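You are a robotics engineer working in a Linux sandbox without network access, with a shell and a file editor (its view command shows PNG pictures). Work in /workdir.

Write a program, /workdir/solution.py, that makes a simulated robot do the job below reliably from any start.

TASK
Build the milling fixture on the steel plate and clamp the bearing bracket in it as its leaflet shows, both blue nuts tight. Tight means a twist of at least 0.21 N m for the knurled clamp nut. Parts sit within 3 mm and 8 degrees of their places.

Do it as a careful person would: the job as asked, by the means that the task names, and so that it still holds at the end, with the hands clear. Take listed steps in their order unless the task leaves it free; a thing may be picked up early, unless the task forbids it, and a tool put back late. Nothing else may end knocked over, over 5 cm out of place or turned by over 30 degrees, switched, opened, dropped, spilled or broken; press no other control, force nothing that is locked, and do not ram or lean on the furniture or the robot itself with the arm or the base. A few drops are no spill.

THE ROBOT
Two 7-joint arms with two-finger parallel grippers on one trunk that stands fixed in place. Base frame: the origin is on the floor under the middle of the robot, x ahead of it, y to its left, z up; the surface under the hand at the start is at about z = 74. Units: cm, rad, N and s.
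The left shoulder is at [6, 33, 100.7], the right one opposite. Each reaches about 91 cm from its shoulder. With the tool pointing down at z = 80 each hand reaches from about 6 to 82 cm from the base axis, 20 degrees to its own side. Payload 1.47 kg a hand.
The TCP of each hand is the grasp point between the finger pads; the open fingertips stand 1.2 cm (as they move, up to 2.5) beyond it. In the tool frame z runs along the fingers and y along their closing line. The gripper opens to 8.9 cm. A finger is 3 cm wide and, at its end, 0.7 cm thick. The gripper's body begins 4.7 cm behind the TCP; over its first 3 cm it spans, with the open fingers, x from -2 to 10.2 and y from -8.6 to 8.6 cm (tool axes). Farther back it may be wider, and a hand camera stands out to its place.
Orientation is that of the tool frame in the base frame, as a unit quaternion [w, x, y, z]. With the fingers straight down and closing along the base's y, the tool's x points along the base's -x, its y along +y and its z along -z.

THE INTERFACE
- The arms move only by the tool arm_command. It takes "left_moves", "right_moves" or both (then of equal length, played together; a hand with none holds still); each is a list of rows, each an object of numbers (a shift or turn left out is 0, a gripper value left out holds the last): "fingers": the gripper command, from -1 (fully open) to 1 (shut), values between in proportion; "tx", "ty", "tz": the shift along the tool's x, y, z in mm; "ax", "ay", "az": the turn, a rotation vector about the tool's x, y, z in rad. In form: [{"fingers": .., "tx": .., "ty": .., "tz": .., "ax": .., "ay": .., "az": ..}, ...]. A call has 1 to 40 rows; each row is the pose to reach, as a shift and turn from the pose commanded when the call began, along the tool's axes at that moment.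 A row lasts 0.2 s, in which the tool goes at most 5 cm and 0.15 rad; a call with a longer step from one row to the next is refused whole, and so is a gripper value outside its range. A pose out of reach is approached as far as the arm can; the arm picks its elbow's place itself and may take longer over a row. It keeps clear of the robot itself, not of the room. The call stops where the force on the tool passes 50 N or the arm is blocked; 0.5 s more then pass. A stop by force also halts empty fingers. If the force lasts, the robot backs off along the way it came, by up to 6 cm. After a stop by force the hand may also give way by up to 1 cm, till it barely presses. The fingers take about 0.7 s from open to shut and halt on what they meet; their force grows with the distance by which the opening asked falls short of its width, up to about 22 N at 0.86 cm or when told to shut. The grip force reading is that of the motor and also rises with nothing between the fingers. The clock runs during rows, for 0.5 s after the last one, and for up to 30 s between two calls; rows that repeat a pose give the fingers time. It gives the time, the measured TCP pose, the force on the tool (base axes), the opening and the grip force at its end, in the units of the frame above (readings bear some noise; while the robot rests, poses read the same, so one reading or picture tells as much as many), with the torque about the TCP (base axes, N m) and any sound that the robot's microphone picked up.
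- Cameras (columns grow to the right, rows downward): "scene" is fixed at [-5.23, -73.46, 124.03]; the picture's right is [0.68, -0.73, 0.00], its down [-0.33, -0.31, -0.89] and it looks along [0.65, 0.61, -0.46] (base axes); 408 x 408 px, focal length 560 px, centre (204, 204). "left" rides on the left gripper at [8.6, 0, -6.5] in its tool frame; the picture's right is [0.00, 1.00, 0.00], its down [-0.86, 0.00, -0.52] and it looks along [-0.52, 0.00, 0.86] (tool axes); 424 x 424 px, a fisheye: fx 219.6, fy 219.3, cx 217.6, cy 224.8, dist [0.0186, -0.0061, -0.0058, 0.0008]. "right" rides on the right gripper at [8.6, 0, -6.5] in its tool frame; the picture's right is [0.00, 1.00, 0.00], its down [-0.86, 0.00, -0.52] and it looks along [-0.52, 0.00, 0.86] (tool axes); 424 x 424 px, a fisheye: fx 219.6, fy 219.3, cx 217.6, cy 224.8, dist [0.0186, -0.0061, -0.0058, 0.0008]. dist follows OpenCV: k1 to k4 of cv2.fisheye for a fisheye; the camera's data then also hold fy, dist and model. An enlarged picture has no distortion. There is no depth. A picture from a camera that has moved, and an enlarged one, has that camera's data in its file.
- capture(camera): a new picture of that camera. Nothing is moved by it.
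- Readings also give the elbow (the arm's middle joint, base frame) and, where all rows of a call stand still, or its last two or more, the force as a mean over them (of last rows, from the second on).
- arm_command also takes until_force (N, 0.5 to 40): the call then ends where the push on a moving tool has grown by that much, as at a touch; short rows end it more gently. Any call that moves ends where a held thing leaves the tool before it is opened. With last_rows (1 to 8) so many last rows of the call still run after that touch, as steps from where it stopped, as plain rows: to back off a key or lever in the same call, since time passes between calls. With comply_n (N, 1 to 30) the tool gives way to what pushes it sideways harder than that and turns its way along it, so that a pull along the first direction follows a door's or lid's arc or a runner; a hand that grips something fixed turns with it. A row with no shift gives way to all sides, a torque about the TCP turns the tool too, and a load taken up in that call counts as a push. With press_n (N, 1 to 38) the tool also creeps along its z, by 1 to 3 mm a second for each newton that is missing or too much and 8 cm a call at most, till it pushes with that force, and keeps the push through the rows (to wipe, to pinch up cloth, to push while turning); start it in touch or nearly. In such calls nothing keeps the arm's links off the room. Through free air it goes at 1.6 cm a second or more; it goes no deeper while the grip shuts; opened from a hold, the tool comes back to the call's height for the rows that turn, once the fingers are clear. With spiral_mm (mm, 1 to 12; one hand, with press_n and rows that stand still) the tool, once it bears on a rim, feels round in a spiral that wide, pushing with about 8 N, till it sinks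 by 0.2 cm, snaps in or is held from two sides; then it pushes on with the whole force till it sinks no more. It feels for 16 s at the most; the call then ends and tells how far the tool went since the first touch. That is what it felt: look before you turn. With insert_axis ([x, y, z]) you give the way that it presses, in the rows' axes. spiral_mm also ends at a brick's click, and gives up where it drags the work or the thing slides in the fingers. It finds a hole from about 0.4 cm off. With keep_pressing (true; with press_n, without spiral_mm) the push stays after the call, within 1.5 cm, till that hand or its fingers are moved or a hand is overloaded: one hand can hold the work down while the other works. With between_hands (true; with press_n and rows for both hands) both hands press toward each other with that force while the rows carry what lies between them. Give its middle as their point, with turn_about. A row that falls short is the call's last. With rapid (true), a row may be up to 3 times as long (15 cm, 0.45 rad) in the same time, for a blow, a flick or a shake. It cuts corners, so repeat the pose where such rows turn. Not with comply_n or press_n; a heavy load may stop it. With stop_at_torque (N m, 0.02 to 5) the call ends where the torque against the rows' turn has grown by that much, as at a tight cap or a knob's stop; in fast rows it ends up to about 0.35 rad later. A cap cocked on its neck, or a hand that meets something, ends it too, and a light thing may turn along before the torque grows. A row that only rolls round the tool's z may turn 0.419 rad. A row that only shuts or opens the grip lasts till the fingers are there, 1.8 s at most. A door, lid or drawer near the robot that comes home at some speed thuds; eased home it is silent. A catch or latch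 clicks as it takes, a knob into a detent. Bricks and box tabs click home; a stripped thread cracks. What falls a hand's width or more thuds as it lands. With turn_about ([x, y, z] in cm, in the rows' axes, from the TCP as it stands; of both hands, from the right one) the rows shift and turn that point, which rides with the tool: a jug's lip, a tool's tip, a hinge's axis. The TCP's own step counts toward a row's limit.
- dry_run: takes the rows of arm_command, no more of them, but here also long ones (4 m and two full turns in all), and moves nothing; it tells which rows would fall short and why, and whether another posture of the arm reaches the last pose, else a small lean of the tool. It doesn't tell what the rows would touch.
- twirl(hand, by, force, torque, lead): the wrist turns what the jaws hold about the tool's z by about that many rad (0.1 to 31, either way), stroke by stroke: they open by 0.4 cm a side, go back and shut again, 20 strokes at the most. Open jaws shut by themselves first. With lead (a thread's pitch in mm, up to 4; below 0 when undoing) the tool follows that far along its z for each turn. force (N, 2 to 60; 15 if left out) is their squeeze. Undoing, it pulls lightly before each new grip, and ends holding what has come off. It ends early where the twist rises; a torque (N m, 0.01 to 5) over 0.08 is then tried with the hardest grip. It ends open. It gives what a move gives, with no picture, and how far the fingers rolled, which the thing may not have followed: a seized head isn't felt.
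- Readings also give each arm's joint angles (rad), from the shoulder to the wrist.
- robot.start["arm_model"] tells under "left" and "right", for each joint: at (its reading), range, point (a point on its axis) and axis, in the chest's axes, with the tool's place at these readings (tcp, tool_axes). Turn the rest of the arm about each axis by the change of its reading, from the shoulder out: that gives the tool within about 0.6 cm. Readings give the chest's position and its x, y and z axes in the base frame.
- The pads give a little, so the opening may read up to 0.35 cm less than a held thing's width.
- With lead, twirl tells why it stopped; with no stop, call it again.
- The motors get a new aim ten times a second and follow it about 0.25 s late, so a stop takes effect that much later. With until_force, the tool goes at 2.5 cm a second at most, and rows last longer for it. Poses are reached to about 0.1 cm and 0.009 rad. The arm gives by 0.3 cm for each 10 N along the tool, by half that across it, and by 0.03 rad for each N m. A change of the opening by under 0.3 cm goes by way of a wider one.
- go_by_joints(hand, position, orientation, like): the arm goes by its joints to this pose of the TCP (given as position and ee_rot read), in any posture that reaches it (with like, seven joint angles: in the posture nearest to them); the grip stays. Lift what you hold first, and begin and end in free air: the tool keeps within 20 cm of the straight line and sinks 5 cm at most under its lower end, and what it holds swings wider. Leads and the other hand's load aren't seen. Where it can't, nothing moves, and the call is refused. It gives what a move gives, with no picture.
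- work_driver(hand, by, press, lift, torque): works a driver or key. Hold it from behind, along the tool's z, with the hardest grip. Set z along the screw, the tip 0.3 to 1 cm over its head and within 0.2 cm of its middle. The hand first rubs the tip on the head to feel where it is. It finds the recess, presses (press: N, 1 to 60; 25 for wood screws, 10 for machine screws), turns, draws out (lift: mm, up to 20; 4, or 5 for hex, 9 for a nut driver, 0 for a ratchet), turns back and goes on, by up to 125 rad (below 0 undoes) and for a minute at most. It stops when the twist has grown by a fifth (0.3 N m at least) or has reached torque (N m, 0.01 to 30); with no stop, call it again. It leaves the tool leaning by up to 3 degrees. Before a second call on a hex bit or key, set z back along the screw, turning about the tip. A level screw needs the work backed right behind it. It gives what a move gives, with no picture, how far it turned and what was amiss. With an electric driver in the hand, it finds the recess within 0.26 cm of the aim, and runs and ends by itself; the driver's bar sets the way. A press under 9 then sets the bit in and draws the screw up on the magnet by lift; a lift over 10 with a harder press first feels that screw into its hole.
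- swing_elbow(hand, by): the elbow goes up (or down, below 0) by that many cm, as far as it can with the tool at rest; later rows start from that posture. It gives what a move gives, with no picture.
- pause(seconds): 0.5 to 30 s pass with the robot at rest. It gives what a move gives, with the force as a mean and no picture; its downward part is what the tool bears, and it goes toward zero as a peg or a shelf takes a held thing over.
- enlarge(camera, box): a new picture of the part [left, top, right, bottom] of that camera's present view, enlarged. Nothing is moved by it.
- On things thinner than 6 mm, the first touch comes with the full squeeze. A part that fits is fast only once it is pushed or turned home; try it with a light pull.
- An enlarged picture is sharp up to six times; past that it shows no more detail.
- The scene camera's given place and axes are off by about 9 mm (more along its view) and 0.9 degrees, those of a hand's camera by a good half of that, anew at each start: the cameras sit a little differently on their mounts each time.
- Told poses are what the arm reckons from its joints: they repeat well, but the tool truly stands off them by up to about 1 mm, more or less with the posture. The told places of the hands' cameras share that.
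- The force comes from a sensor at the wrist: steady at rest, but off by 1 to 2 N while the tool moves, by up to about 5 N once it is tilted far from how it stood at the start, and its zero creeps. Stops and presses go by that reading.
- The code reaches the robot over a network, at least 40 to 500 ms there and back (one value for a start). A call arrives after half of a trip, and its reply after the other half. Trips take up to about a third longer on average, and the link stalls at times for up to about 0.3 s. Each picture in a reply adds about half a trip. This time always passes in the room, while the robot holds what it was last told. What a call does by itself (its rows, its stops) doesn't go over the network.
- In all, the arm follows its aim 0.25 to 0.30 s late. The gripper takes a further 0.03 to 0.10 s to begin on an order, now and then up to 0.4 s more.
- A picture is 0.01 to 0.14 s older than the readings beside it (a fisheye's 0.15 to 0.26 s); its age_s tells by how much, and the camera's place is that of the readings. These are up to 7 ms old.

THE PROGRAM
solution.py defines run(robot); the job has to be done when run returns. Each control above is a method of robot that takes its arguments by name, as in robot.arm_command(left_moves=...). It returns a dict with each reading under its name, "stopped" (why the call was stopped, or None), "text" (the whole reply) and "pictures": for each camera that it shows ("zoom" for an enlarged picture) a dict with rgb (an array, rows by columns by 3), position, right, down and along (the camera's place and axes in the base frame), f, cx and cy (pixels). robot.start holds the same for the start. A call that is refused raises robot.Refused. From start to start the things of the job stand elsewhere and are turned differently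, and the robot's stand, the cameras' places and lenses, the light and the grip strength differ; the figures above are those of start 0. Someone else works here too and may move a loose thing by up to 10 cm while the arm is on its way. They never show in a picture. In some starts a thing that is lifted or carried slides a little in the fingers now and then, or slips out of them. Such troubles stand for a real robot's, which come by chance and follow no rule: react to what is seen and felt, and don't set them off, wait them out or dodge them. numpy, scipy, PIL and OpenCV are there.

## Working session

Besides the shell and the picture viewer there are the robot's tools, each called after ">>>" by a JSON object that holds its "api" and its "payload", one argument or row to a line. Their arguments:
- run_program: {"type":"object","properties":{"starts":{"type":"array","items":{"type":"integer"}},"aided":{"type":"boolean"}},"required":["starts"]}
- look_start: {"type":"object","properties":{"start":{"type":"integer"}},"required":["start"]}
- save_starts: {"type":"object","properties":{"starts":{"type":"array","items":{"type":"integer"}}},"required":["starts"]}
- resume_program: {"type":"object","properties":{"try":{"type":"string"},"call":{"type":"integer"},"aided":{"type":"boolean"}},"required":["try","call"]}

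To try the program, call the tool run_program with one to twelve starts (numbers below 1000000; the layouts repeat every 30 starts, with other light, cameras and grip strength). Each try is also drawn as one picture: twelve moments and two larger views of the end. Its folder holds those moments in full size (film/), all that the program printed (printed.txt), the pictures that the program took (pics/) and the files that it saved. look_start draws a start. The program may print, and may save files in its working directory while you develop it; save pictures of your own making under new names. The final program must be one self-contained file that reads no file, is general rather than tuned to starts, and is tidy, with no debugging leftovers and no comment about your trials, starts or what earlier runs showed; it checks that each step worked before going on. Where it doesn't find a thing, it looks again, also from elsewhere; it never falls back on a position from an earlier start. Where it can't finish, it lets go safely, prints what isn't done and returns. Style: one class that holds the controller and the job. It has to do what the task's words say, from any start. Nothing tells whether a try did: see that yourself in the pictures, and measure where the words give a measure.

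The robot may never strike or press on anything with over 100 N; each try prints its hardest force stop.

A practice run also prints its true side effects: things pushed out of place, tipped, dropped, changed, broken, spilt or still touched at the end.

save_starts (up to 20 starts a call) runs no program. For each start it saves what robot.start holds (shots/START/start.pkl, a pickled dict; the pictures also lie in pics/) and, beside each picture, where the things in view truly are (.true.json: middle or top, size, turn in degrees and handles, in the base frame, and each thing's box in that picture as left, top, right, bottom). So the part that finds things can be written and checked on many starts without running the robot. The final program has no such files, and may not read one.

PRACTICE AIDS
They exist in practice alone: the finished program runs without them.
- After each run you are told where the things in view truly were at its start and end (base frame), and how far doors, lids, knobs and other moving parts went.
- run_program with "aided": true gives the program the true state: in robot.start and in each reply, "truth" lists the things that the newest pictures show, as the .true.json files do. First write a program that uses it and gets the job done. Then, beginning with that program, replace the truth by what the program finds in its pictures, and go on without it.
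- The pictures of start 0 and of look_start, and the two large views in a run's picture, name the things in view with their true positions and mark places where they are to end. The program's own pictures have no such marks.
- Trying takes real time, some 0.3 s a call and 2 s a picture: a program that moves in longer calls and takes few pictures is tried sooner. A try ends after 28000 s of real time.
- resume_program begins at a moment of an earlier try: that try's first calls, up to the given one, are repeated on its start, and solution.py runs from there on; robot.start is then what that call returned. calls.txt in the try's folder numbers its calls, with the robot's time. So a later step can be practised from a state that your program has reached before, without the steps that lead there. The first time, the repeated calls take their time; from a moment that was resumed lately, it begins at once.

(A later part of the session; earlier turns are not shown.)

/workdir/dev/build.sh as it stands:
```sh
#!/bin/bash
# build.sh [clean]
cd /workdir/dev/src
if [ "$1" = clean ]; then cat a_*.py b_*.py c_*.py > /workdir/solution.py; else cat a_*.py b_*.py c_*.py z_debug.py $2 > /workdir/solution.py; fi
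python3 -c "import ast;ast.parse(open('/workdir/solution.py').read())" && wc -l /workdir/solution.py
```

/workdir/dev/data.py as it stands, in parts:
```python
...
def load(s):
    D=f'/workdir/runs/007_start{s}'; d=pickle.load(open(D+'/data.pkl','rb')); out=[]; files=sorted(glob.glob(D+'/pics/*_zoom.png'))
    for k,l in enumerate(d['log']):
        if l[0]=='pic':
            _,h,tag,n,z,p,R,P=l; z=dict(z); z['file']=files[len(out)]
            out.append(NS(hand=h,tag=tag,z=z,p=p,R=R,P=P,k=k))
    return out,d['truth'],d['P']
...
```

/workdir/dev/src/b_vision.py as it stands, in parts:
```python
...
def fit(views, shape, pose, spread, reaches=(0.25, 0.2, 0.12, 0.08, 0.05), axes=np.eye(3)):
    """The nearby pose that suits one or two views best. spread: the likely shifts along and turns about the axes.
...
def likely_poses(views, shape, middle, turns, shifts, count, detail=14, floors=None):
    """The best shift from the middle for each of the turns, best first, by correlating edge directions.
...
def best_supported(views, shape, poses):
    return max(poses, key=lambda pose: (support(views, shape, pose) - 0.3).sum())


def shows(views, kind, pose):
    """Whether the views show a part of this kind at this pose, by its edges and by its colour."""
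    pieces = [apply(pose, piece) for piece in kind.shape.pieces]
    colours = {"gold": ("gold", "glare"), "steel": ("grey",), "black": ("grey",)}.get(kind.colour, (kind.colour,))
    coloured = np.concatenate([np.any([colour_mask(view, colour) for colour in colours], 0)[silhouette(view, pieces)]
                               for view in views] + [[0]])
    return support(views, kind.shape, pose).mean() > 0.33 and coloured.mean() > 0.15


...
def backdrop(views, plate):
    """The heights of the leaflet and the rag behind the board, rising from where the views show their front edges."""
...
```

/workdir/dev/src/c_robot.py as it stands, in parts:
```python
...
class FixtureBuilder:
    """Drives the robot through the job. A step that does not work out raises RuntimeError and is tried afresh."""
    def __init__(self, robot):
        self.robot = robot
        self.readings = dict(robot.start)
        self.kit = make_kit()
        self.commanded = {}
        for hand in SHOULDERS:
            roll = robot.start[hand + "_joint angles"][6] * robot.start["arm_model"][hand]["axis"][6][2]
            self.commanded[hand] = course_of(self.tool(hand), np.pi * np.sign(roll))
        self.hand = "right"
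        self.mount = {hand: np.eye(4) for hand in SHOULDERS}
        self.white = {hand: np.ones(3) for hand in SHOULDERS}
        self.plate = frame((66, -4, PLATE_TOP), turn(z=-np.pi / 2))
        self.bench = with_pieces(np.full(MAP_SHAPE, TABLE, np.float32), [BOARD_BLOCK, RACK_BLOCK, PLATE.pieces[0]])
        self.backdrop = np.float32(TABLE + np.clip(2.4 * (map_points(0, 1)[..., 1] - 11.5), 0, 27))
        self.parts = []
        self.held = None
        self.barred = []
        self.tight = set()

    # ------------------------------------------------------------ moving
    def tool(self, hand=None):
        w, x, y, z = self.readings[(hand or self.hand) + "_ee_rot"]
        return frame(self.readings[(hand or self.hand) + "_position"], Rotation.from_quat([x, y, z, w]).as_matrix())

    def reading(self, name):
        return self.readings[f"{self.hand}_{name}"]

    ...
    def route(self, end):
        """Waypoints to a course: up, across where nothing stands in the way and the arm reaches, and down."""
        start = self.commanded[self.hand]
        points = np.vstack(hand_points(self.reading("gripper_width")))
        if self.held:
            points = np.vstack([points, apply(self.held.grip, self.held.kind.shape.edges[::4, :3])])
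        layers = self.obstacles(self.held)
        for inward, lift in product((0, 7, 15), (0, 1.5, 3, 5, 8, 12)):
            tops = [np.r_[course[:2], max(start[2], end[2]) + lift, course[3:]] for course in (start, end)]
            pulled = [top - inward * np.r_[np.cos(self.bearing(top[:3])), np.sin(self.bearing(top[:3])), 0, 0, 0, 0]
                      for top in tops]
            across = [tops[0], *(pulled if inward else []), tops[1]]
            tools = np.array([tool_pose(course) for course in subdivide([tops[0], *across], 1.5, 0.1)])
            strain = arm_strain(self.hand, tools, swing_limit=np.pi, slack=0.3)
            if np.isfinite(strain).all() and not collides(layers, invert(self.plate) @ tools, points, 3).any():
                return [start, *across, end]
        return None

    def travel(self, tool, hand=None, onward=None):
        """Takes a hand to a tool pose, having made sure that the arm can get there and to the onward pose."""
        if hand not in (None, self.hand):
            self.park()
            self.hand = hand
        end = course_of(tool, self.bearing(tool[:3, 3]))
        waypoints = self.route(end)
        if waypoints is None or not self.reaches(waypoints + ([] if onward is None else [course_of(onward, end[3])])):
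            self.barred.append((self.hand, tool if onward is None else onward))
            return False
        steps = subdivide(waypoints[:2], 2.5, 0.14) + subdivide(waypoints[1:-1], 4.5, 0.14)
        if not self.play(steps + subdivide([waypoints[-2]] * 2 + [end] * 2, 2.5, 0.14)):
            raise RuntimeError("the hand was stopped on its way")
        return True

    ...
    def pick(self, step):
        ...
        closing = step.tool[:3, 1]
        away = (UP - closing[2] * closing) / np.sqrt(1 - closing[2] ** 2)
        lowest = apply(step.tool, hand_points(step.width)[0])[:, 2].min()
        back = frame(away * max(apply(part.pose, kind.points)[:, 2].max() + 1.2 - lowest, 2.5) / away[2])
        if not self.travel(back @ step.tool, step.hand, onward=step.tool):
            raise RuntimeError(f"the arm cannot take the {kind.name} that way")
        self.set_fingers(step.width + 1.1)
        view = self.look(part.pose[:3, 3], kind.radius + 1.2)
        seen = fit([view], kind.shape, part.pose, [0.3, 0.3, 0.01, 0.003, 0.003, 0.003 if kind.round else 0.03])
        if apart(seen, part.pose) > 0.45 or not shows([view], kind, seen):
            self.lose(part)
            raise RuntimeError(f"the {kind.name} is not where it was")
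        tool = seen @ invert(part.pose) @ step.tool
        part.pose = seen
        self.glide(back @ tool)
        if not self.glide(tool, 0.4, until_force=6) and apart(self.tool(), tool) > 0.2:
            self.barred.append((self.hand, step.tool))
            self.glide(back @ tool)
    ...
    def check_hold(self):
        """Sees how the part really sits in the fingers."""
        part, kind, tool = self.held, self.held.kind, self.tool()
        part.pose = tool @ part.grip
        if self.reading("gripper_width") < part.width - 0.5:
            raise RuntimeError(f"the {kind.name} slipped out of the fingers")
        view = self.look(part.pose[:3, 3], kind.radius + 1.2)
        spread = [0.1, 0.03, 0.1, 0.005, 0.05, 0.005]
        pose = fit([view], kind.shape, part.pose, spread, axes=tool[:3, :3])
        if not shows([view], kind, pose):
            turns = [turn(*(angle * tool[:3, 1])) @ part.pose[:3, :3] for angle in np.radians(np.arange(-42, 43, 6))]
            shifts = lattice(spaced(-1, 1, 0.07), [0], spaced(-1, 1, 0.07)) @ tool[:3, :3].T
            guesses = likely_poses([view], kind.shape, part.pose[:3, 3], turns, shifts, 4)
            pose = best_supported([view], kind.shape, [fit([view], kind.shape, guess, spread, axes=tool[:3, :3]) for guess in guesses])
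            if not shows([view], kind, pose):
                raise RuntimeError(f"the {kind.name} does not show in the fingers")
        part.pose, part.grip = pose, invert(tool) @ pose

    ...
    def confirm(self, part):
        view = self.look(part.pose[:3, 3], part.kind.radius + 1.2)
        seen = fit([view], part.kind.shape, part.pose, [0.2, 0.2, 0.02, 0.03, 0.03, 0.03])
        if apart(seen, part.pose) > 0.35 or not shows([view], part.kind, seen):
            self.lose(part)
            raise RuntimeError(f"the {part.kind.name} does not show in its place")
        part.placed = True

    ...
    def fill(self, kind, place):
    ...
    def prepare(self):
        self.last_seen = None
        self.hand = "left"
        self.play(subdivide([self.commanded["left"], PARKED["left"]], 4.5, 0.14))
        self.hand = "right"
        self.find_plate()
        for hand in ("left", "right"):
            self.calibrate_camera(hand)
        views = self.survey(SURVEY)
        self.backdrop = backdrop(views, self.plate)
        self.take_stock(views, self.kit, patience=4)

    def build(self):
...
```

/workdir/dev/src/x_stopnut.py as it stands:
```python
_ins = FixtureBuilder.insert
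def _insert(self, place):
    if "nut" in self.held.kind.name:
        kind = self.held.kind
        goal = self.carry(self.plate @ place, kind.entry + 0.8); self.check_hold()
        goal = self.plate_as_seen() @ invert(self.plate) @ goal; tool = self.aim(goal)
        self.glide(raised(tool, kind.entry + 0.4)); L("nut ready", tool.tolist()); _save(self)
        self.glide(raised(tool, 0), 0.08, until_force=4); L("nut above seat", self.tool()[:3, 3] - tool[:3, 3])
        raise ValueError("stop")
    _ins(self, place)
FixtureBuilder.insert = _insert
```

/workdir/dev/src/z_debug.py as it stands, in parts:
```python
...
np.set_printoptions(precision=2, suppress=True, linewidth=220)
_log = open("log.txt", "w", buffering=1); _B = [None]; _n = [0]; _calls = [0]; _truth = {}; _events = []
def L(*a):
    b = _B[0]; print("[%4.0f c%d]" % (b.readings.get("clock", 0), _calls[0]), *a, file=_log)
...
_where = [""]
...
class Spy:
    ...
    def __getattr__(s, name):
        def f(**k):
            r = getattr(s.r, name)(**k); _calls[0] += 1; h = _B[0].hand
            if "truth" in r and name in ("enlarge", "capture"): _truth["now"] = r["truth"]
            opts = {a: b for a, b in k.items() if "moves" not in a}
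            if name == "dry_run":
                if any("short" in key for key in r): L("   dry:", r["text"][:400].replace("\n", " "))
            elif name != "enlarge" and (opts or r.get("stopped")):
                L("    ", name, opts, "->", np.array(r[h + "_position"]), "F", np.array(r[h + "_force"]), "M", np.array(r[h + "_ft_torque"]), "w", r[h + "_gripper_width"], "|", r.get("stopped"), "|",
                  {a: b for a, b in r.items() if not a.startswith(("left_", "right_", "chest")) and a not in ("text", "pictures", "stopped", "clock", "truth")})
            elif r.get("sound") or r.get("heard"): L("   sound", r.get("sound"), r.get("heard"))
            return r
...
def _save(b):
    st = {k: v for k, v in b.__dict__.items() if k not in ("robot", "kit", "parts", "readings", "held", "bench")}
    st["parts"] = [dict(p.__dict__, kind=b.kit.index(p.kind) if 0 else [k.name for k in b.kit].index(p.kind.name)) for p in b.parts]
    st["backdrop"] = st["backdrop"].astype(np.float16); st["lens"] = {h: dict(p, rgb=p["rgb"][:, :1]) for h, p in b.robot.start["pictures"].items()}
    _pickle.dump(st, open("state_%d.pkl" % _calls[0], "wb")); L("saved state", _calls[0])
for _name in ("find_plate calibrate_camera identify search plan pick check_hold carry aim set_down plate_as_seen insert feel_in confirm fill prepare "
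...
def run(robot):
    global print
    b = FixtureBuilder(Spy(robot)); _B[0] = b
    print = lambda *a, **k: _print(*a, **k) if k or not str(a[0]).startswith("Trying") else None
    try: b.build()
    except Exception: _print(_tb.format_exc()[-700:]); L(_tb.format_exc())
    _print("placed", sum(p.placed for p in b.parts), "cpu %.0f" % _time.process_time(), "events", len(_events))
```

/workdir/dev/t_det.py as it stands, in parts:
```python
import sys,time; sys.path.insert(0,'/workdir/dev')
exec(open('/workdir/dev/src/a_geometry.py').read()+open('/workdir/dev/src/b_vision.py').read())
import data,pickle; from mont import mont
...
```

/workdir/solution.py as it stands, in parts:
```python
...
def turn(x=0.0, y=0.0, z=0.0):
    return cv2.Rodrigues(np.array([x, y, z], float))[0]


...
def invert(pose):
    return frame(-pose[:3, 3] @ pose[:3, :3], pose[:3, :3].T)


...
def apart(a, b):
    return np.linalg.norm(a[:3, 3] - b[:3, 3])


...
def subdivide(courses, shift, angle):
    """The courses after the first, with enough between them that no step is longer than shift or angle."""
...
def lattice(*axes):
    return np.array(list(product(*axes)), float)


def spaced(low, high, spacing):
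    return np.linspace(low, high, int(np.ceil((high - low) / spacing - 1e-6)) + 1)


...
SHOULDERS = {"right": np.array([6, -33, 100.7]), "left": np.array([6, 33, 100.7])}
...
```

```bash
cd /workdir; python3 - <<'E'
import pickle,glob,numpy as np
np.set_printoptions(precision=2,suppress=True)
s=pickle.load(open('shots/0/start.pkl','rb'))
for k,v in s['arm_model']['left'].items(): print(k,np.round(np.array(v,float),2).tolist())
for i in range(0,30,3):
    s=pickle.load(open('shots/%d/start.pkl'%i,'rb'))
    print(i,*[np.array(s[h+'_'+k]) for h in('left','right') for k in ('position','joint angles')])
E
```

```text
at [0.7, -0.24, -0.23, 1.98, -0.05, 1.39, -2.66]
range [[-3.05, 3.05], [-2.02, 2.06], [-3.05, 3.05], [-0.05, 3.16], [-3.05, 3.05], [-1.66, 3.11], [-3.05, 3.05]]
point [[6.0, 33.0, 0.0], [6.0, 33.0, 0.0], [0.77, 37.38, 28.49], [5.35, 35.12, 29.68], [36.67, 19.29, 31.15], [36.67, 19.29, 31.15], [43.41, 15.78, 21.46]]
axis [[0.0, 0.0, -1.0], [0.64, 0.77, 0.0], [0.18, -0.15, -0.97], [0.45, 0.89, -0.05], [-0.87, 0.45, 0.18], [0.46, 0.89, -0.0], [-0.0, 0.0, 1.0]]
slides [0.0, 0.0, 0.0, 0.0, 0.0, 0.0, 0.0]
tcp [43.42, 15.77, 6.48]
tool_axes [[-1.0, 0.0, -0.0], [0.0, 1.0, -0.0], [0.0, -0.0, -1.0]]
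0 [ 43.42  15.77 107.18] [ 0.7  -0.24 -0.23  1.98 -0.05  1.39 -2.66] [ 39.97 -23.38 103.57] [ 1.33 -0.68 -0.79  2.23 -0.47  1.44 -2.41]
3 [ 41.02  21.39 102.27] [ 1.44 -0.65 -0.87  2.22 -0.49  1.4  -2.37] [ 38.31  -8.13 108.72] [ 0.77 -0.24 -0.1   1.95 -0.02  1.43 -2.46]
6 [44.85 25.74 99.25] [ 0.63 -0.29 -0.41  2.24 -0.12  1.17 -2.85] [ 45.75  -7.03 100.73] [ 0.48 -0.01  0.09  1.93  0.    1.22 -2.56]
9 [ 38.97   3.85 105.85] [ 0.58 -0.14  0.14  1.93  0.02  1.35 -2.43] [ 38.33 -25.99 109.92] [ 1.3  -0.74 -0.7   2.1  -0.46  1.65 -2.43]
12 [ 36.55  14.05 107.99] [ 1.07 -0.45 -0.4   2.11 -0.17  1.45 -2.42] [ 41.31 -20.83 103.91] [ 1.4  -0.59 -0.83  2.17 -0.43  1.41 -2.41]
15 [ 39.96  23.26 106.78] [ 0.63 -0.45 -0.28  2.16 -0.12  1.41 -2.74] [ 43.65 -15.22 103.7 ] [ 1.45 -0.35 -0.87  2.05 -0.28  1.33 -2.46]
18 [ 47.25  25.05 101.34] [ 0.62 -0.21 -0.4   2.11 -0.08  1.23 -2.88] [ 48.15  -9.98 103.48] [ 0.42  0.    0.08  1.84 -0.    1.3  -2.64]
21 [ 43.57  32.27 100.98] [ 0.91 -0.49 -0.75  2.25 -0.34  1.28 -2.81] [ 45.05 -10.64 102.41] [ 0.53 -0.09 -0.01  1.98  0.    1.25 -2.62]
24 [ 39.99  23.31 109.9 ] [ 1.06 -0.52 -0.57  2.06 -0.27  1.54 -2.58] [ 48.53 -10.47 101.65] [ 0.41  0.01  0.07  1.88 -0.    1.24 -2.65]
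27 [49.37 42.93 99.22] [-0.7  -0.11  0.46  2.07  0.05  1.17  2.88] [ 38.95  -4.09 109.79] [ 0.65 -0.13  0.06  1.81  0.01  1.46 -2.43]
```

```bash
cd /workdir; python3 - <<'E'
import re
p='dev/src/b_vision.py'; s=open(p).read()
s=s.replace('''def shows(views, kind, pose):''','''def locate(view, shape, pose, spread, axes=np.eye(3), turns=((0, 0, 0),)):
    """Like fit, for one view, but first tries all shifts within three spreads and all the turns about the axes."""
    shifts = lattice(*(spaced(-3 * side, 3 * side, 0.035) for side in spread[:2]), [0]) @ axes.T
    attitudes = [turn(*(axes @ angles)) @ pose[:3, :3] for angles in turns]
    guesses = likely_poses([view], shape, pose[:3, 3], attitudes, shifts, 3, detail=28)
    poses = [fit([view], shape, guess, spread, (0.1, 0.07, 0.05), axes) for guess in guesses]
    return best_supported([view], shape, poses + [fit([view], shape, pose, spread, axes=axes)])


def shows(views, kind, pose):''')
open(p,'w').write(s)
p='dev/src/c_robot.py'; s=open(p).read()
s=s.replace('''        for inward, lift in product((0, 7, 15), (0, 1.5, 3, 5, 8, 12)):
            tops = [np.r_[course[:2], max(start[2], end[2]) + lift, course[3:]] for course in (start, end)]
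''','''        for inward, lift in product((0, 7, 15), (0, 1.5, 3, 5, 8, 12, 17, 23)):
            tops = [np.r_[course[:2], max(course[2], min(start[2], end[2]) + lift), course[3:]] for course in (start, end)]
''')
s=s.replace('''        steps = subdivide(waypoints[:2], 2.5, 0.14) + subdivide(waypoints[1:-1], 4.5, 0.14)
''','''        steps = subdivide(waypoints[:2], 2.5, 0.14) + subdivide([waypoints[1]] + waypoints[1:-1], 4.5, 0.14)
''')
s=s.replace('''        seen = fit([view], kind.shape, part.pose, [0.3, 0.3, 0.01, 0.003, 0.003, 0.003 if kind.round else 0.03])
''','''        seen = locate(view, kind.shape, part.pose, [0.15, 0.15, 0.03, 0.01, 0.01, 0.003 if kind.round else 0.03])
''')
a=s.index("        spread = [0.1, 0.03, 0.1, 0.005, 0.05, 0.005]"); b=s.index("        part.pose, part.grip = pose, invert(tool) @ pose")
s=s[:a]+'''        pose = locate(view, kind.shape, part.pose, [0.1, 0.08, 0.08, 0.005, 0.03, 0.005], tool[:3, :3])
        if not shows([view], kind, pose):
            turns = [(0, angle, 0) for angle in np.radians(np.arange(-42, 43, 6))]
            pose = locate(view, kind.shape, part.pose, [0.4, 0.08, 0.3, 0.005, 0.05, 0.005], tool[:3, :3], turns)
            if not shows([view], kind, pose):
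                raise RuntimeError(f"the {kind.name} does not show in the fingers")
'''+s[b:]
s=s.replace('''        seen = fit([view], part.kind.shape, part.pose, [0.2, 0.2, 0.02, 0.03, 0.03, 0.03])
''','''        seen = locate(view, part.kind.shape, part.pose, [0.12, 0.12, 0.04, 0.02, 0.02, 0.03])
''')
s=s.replace('''        self.last_seen = None
        self.hand = "left"''','''        self.hand = "left"''').replace('''        self.tight = set()
''','''        self.last_seen = None
''')
open(p,'w').write(s)
p='dev/src/z_debug.py'; s=open(p).read()
s=s.replace('''L("   dry:", r["text"][:400].replace("\\n", " "))''','''L("   dry:", r["text"][:400].replace("\\n", " "), "J", np.array(_B[0].reading("joint angles")))''')
s=s.replace('''            opts = {a''','''            if h + "_joint angles" in r: print(_calls[0], h, _where[-1], np.array(r[h + "_position"]), np.array(r[h + "_joint angles"]), np.array(r[h + "_elbow"]), file=_joints)
            opts = {a''')
s=s.replace('''_log = open("log.txt", "w", buffering=1);''','''_log = open("log.txt", "w", buffering=1); _joints = open("joints.txt", "w", buffering=1); _STATE = None;''')
s=s.replace('''"|", r.get("stopped"), "|",
                  {a: b for a, b in r.items() if not a.startswith(("left_", "right_", "chest"))''','''"|", str(r.get("stopped"))[:90], "|",
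                  {a: b for a, b in r.items() if not a.startswith(("left_", "right_", "chest", "left joints", "right joints"))''')
s=s.replace('''st["backdrop"] = st["backdrop"].astype(np.float16);''','''st["held"] = next((i for i, p in enumerate(b.parts) if p is b.held), None); st["calls"] = _calls[0]; st["readings"] = {k: v for k, v in b.readings.items() if k not in ("pictures", "text", "truth")}
    st["backdrop"] = st["backdrop"].astype(np.float16);''')
s=s.replace('''    _pickle.dump(st, open("state_%d.pkl" % _calls[0], "wb")); L("saved state", _calls[0])''','''    import zlib; open("state_%d.z" % _calls[0], "wb").write(zlib.compress(_pickle.dumps(st))); L("saved state", _calls[0])
def _load(robot):
    import zlib, base64
    st = _pickle.loads(zlib.decompress(base64.b64decode(_STATE))); spy = Spy(robot)
    spy.start = dict(st.pop("readings"), **robot.start); spy.start["pictures"] = st.pop("lens"); _calls[0] = st.pop("calls")
    spy.start.setdefault("arm_model", {h: {"axis": [[0, 0, 1]] * 7} for h in SHOULDERS})
    b = FixtureBuilder(spy); held = st.pop("held"); b.__dict__.update(st); b.backdrop = b.backdrop.astype(np.float32)
    b.parts = [Record(**dict(p, kind=b.kit[p["kind"]])) for p in st["parts"]]; b.held = None if held is None else b.parts[held]
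    b.prepare = lambda: None; fill = b.fill
    b.fill = lambda kind, place: None if any(p.placed and p.kind is kind and apart(p.pose, b.plate @ place) < 1.2 for p in b.parts) else fill(kind, place)
    return b
_main = lambda b: b.build()''')
s=s.replace('''b = FixtureBuilder(Spy(robot)); _B[0] = b''','''b = _load(robot) if _STATE else FixtureBuilder(Spy(robot)); _B[0] = b''').replace("try: b.build()","try: _main(b)")
open(p,'w').write(s)
open('dev/build.sh','w').write('''#!/bin/bash
# build.sh clean | build.sh debug [tail.py|-] [state.z]
cd /workdir/dev/src
if [ "$1" = clean ]; then cat a_*.py b_*.py c_*.py > /workdir/solution.py; else
  cat a_*.py b_*.py c_*.py z_debug.py > /workdir/solution.py
  if [ -n "$2" ] && [ "$2" != - ]; then cat $2 >> /workdir/solution.py; fi
  if [ -n "$3" ]; then echo "_STATE = '$(base64 -w0 /workdir/$3)'" >> /workdir/solution.py; fi
fi
python3 -c "import ast;ast.parse(open('/workdir/solution.py').read())" && wc -l /workdir/solution.py
''')
E
dev/build.sh debug x_stopnut.py
```

```text
1230 /workdir/solution.py
```

>>> {"api": "run_program", "payload": {
  "starts": [44,42,47],
  "aided": true
}}

```text
start 44: the program ran to its end; ended at 642 s after 397 calls; force stops 0; side effects: fx nut0 is still touched; picture: runs/009_start44/film.png
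truly, at the start (base frame, cm): rest pad middle [48.1, 34.6, 74.9], turned -157.0 degrees; rest pad middle [66.8, 33.4, 75.3], turned 170.0 degrees; rest pad middle [42.9, -0.7, 76.1], turned 7.0 degrees; locating pin middle [49.1, 17.7, 76.9], turned 27.0 degrees; locating pin middle [71.0, 8.4, 76.9], turned 176.0 degrees; heel post middle [41.5, 9.2, 76.2], turned 121.0 degrees; heel post middle [52.5, -2.2, 77.0], turned -111.0 degrees; bearing bracket middle [43.5, -21.7, 76.5], turned -36.0 degrees; clamping strap middle [66.1, -20.7, 75.4], turned 177.0 degrees; thick washer middle [55.0, -21.0, 75.9], turned -90.0 degrees; clamping strap middle [54.4, -36.1, 75.4], turned 95.0 degrees; thick washer middle [55.0, -26.5, 75.9], turned -90.0 degrees; knurled clamp nut middle [65.0, -27.6, 75.7], turned 9.0 degrees; knurled clamp nut middle [68.0, -36.5, 75.7], turned -131.0 degrees; fixture kit board middle [57.0, -3.0, 75.2], turned -90.0 degrees; fixture plate middle [62.0, -3.0, 78.3], turned -90.0 degrees
truly, at the end (base frame, cm): rest pad middle [62.0, -7.0, 76.9], turned 177.0 degrees; rest pad middle [63.7, 1.0, 76.9], turned 22.0 degrees; locating pin middle [63.8, -4.2, 77.8], turned 8.0 degrees; locating pin middle [60.2, -1.8, 77.7], turned 106.0 degrees; heel post middle [62.0, 7.6, 77.8], turned 91.0 degrees; heel post middle [62.0, -13.6, 77.8], turned -66.0 degrees; bearing bracket middle [62.1, -3.0, 79.9], turned -90.0 degrees; clamping strap middle [62.1, -10.7, 79.8], turned -90.0 degrees; thick washer middle [62.0, -10.4, 80.7], turned -70.0 degrees; clamping strap middle [62.1, 4.8, 79.8], turned 91.0 degrees; thick washer middle [62.0, 4.4, 80.7], turned -59.0 degrees; knurled clamp nut middle [62.3, 4.5, 82.9], turned 38.0 degrees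; knurled clamp nut middle [68.0, -36.5, 75.7], turned -131.0 degrees; fixture plate middle [62.0, -3.0, 78.3], turned -90.0 degrees; fixture kit board middle [57.0, -3.0, 75.2], turned -90.0 degrees; towel middle [84.6, 19.5, 75.9], its own corners [[82.9, 18.6, 74.1], [78.7, 11.1, 75.2], [89.6, 11.0, 74.1], [93.1, 31.3, 74.1]], 25% lying open
Traceback (most recent call last):
  File "solution.py", line 1217, in run
    try: _main(b)
         ~~~~~^^^
  File "solution.py", line 1208, in <lambda>
    _main = lambda b: b.build()
                      ~~~~~~~^^
  File "solution.py", line 1113, in build
    self.fill(kind, place)
    ~~~~~~~~~^^^^^^^^^^^^^
  File "solution.py", line 1177, in g
    try: r = f(self, *a, **k)
             ~^^^^^^^^^^^^^^^
  File "solution.py", line 1090, in fill
    self.insert(place)
    ~~~~~~~~~~~^^^^^^^
  File "solution.py", line 1228, in _insert
    raise ValueError("stop")
ValueError: stop

placed 12 cpu 74 events 1

start 42: the program ran to its end; ended at 618 s after 384 calls; force stops 0; side effects: fx nut0 is still touched; picture: runs/009_start42/film.png
truly, at the start (base frame, cm): rest pad middle [39.7, -3.7, 75.3], turned -12.0 degrees; rest pad middle [42.8, 17.6, 76.1], turned -126.0 degrees; rest pad middle [58.5, 32.6, 75.3], turned 108.0 degrees; locating pin middle [47.2, 14.9, 75.5], turned -74.0 degrees; locating pin middle [62.7, 30.2, 76.9], turned 167.0 degrees; heel post middle [43.0, 0.7, 77.0], turned -1.0 degrees; heel post middle [69.3, 31.9, 76.2], turned -34.0 degrees; bearing bracket middle [48.0, -9.8, 76.5], turned -121.0 degrees; clamping strap middle [69.4, -35.2, 75.4], turned 55.0 degrees; thick washer middle [55.0, -21.0, 75.9], turned -90.0 degrees; clamping strap middle [45.9,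 -35.6, 75.4], turned 3.0 degrees; thick washer middle [55.0, -26.5, 75.9], turned -90.0 degrees; knurled clamp nut middle [44.9, -19.0, 75.7], turned -176.0 degrees; knurled clamp nut middle [43.3, -25.5, 75.7], turned 88.0 degrees; fixture kit board middle [57.0, -3.0, 75.2], turned -90.0 degrees; fixture plate middle [62.0, -3.0, 78.3], turned -90.0 degrees
truly, at the end (base frame, cm): rest pad middle [60.3, 1.0, 76.9], turned -27.0 degrees; rest pad middle [62.0, -7.0, 76.9], turned -131.0 degrees; rest pad middle [63.7, 1.0, 76.9], turned 78.0 degrees; locating pin middle [60.2, -1.8, 77.7], turned 23.0 degrees; locating pin middle [63.8, -4.2, 77.7], turned 141.0 degrees; heel post middle [62.0, 7.6, 77.8], turned -16.0 degrees; heel post middle [62.0, -13.6, 77.8], turned -114.0 degrees; bearing bracket middle [62.1, -3.0, 79.9], turned -90.0 degrees; clamping strap middle [62.0, -10.8, 79.8], turned -90.0 degrees; thick washer middle [62.0, 4.4, 80.7], turned -74.0 degrees; clamping strap middle [62.0, 4.8, 79.8], turned 90.0 degrees; thick washer middle [62.0, -10.4, 80.7], turned -69.0 degrees; knurled clamp nut middle [62.0, 4.4, 82.6], turned -141.0 degrees; knurled clamp nut middle [43.3, -25.5, 75.7], turned 88.0 degrees; fixture kit board middle [57.0, -3.0, 75.2], turned -90.0 degrees; fixture plate middle [62.0, -3.0, 78.3], turned -90.0 degrees
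Traceback (most recent call last):
  File "solution.py", line 1217, in run
    try: _main(b)
         ~~~~~^^^
  File "solution.py", line 1208, in <lambda>
    _main = lambda b: b.build()
                      ~~~~~~~^^
  File "solution.py", line 1113, in build
    self.fill(kind, place)
    ~~~~~~~~~^^^^^^^^^^^^^
  File "solution.py", line 1177, in g
    try: r = f(self, *a, **k)
             ~^^^^^^^^^^^^^^^
  File "solution.py", line 1090, in fill
    self.insert(place)
    ~~~~~~~~~~~^^^^^^^
  File "solution.py", line 1228, in _insert
    raise ValueError("stop")
ValueError: stop

placed 12 cpu 62 events 0

start 47: the program ran to its end; ended at 591 s after 421 calls; force stops 0; side effects: fx strap1 is still touched; picture: runs/009_start47/film.png
truly, at the start (base frame, cm): rest pad middle [74.1, 7.7, 75.3], turned 159.0 degrees; rest pad middle [71.1, 13.3, 76.1], turned -7.0 degrees; rest pad middle [64.7, 32.0, 75.3], turned 106.0 degrees; locating pin middle [51.8, 34.6, 76.1], turned 83.0 degrees; locating pin middle [39.1, -1.6, 76.1], turned -78.0 degrees; heel post middle [58.8, 29.6, 77.0], turned 155.0 degrees; heel post middle [49.8, 32.1, 75.1], turned -156.0 degrees; bearing bracket middle [43.1, 6.6, 76.5], turned 102.0 degrees; clamping strap middle [43.8, -26.3, 75.4], turned -157.0 degrees; thick washer middle [55.0, -21.0, 75.9], turned -90.0 degrees; clamping strap middle [44.7, -36.4, 75.4], turned -100.0 degrees; thick washer middle [55.0, -26.5, 75.9], turned -90.0 degrees; knurled clamp nut middle [44.8, -17.6, 75.7], turned -4.0 degrees; knurled clamp nut middle [49.8, -10.1, 75.7], turned 28.0 degrees; fixture plate middle [62.0, -3.0, 78.3], turned -90.0 degrees; fixture kit board middle [57.0, -3.0, 75.2], turned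 -90.0 degrees
truly, at the end (base frame, cm): rest pad middle [62.0, -7.0, 76.9], turned 127.0 degrees; rest pad middle [60.3, 1.0, 76.9], turned 13.0 degrees; rest pad middle [63.7, 1.0, 76.9], turned 76.0 degrees; locating pin middle [60.2, -1.8, 77.7], turned -23.0 degrees; locating pin middle [63.8, -4.2, 77.7], turned -98.0 degrees; heel post middle [62.0, 7.6, 77.8], turned 95.0 degrees; heel post middle [62.0, -13.6, 77.8], turned 118.0 degrees; bearing bracket middle [62.1, -3.0, 79.9], turned 90.0 degrees; clamping strap middle [43.8, -26.3, 75.4], turned -157.0 degrees; thick washer middle [55.0, -21.0, 75.9], turned -90.0 degrees; clamping strap middle [34.2, -48.1, 95.8], turned 0.0 degrees; thick washer middle [55.0, -26.5, 75.9], turned -90.0 degrees; knurled clamp nut middle [44.8, -17.6, 75.7], turned -4.0 degrees; knurled clamp nut middle [49.8, -10.1, 75.7], turned 28.0 degrees; sliding jaw middle [66.0, 47.8, 75.1], turned 92.0 degrees; fixed jaw middle [66.0, 54.2, 75.1], turned 92.0 degrees
Not finished: a clamping strap could not be put in its place.
placed 8 cpu 77 events 12
```

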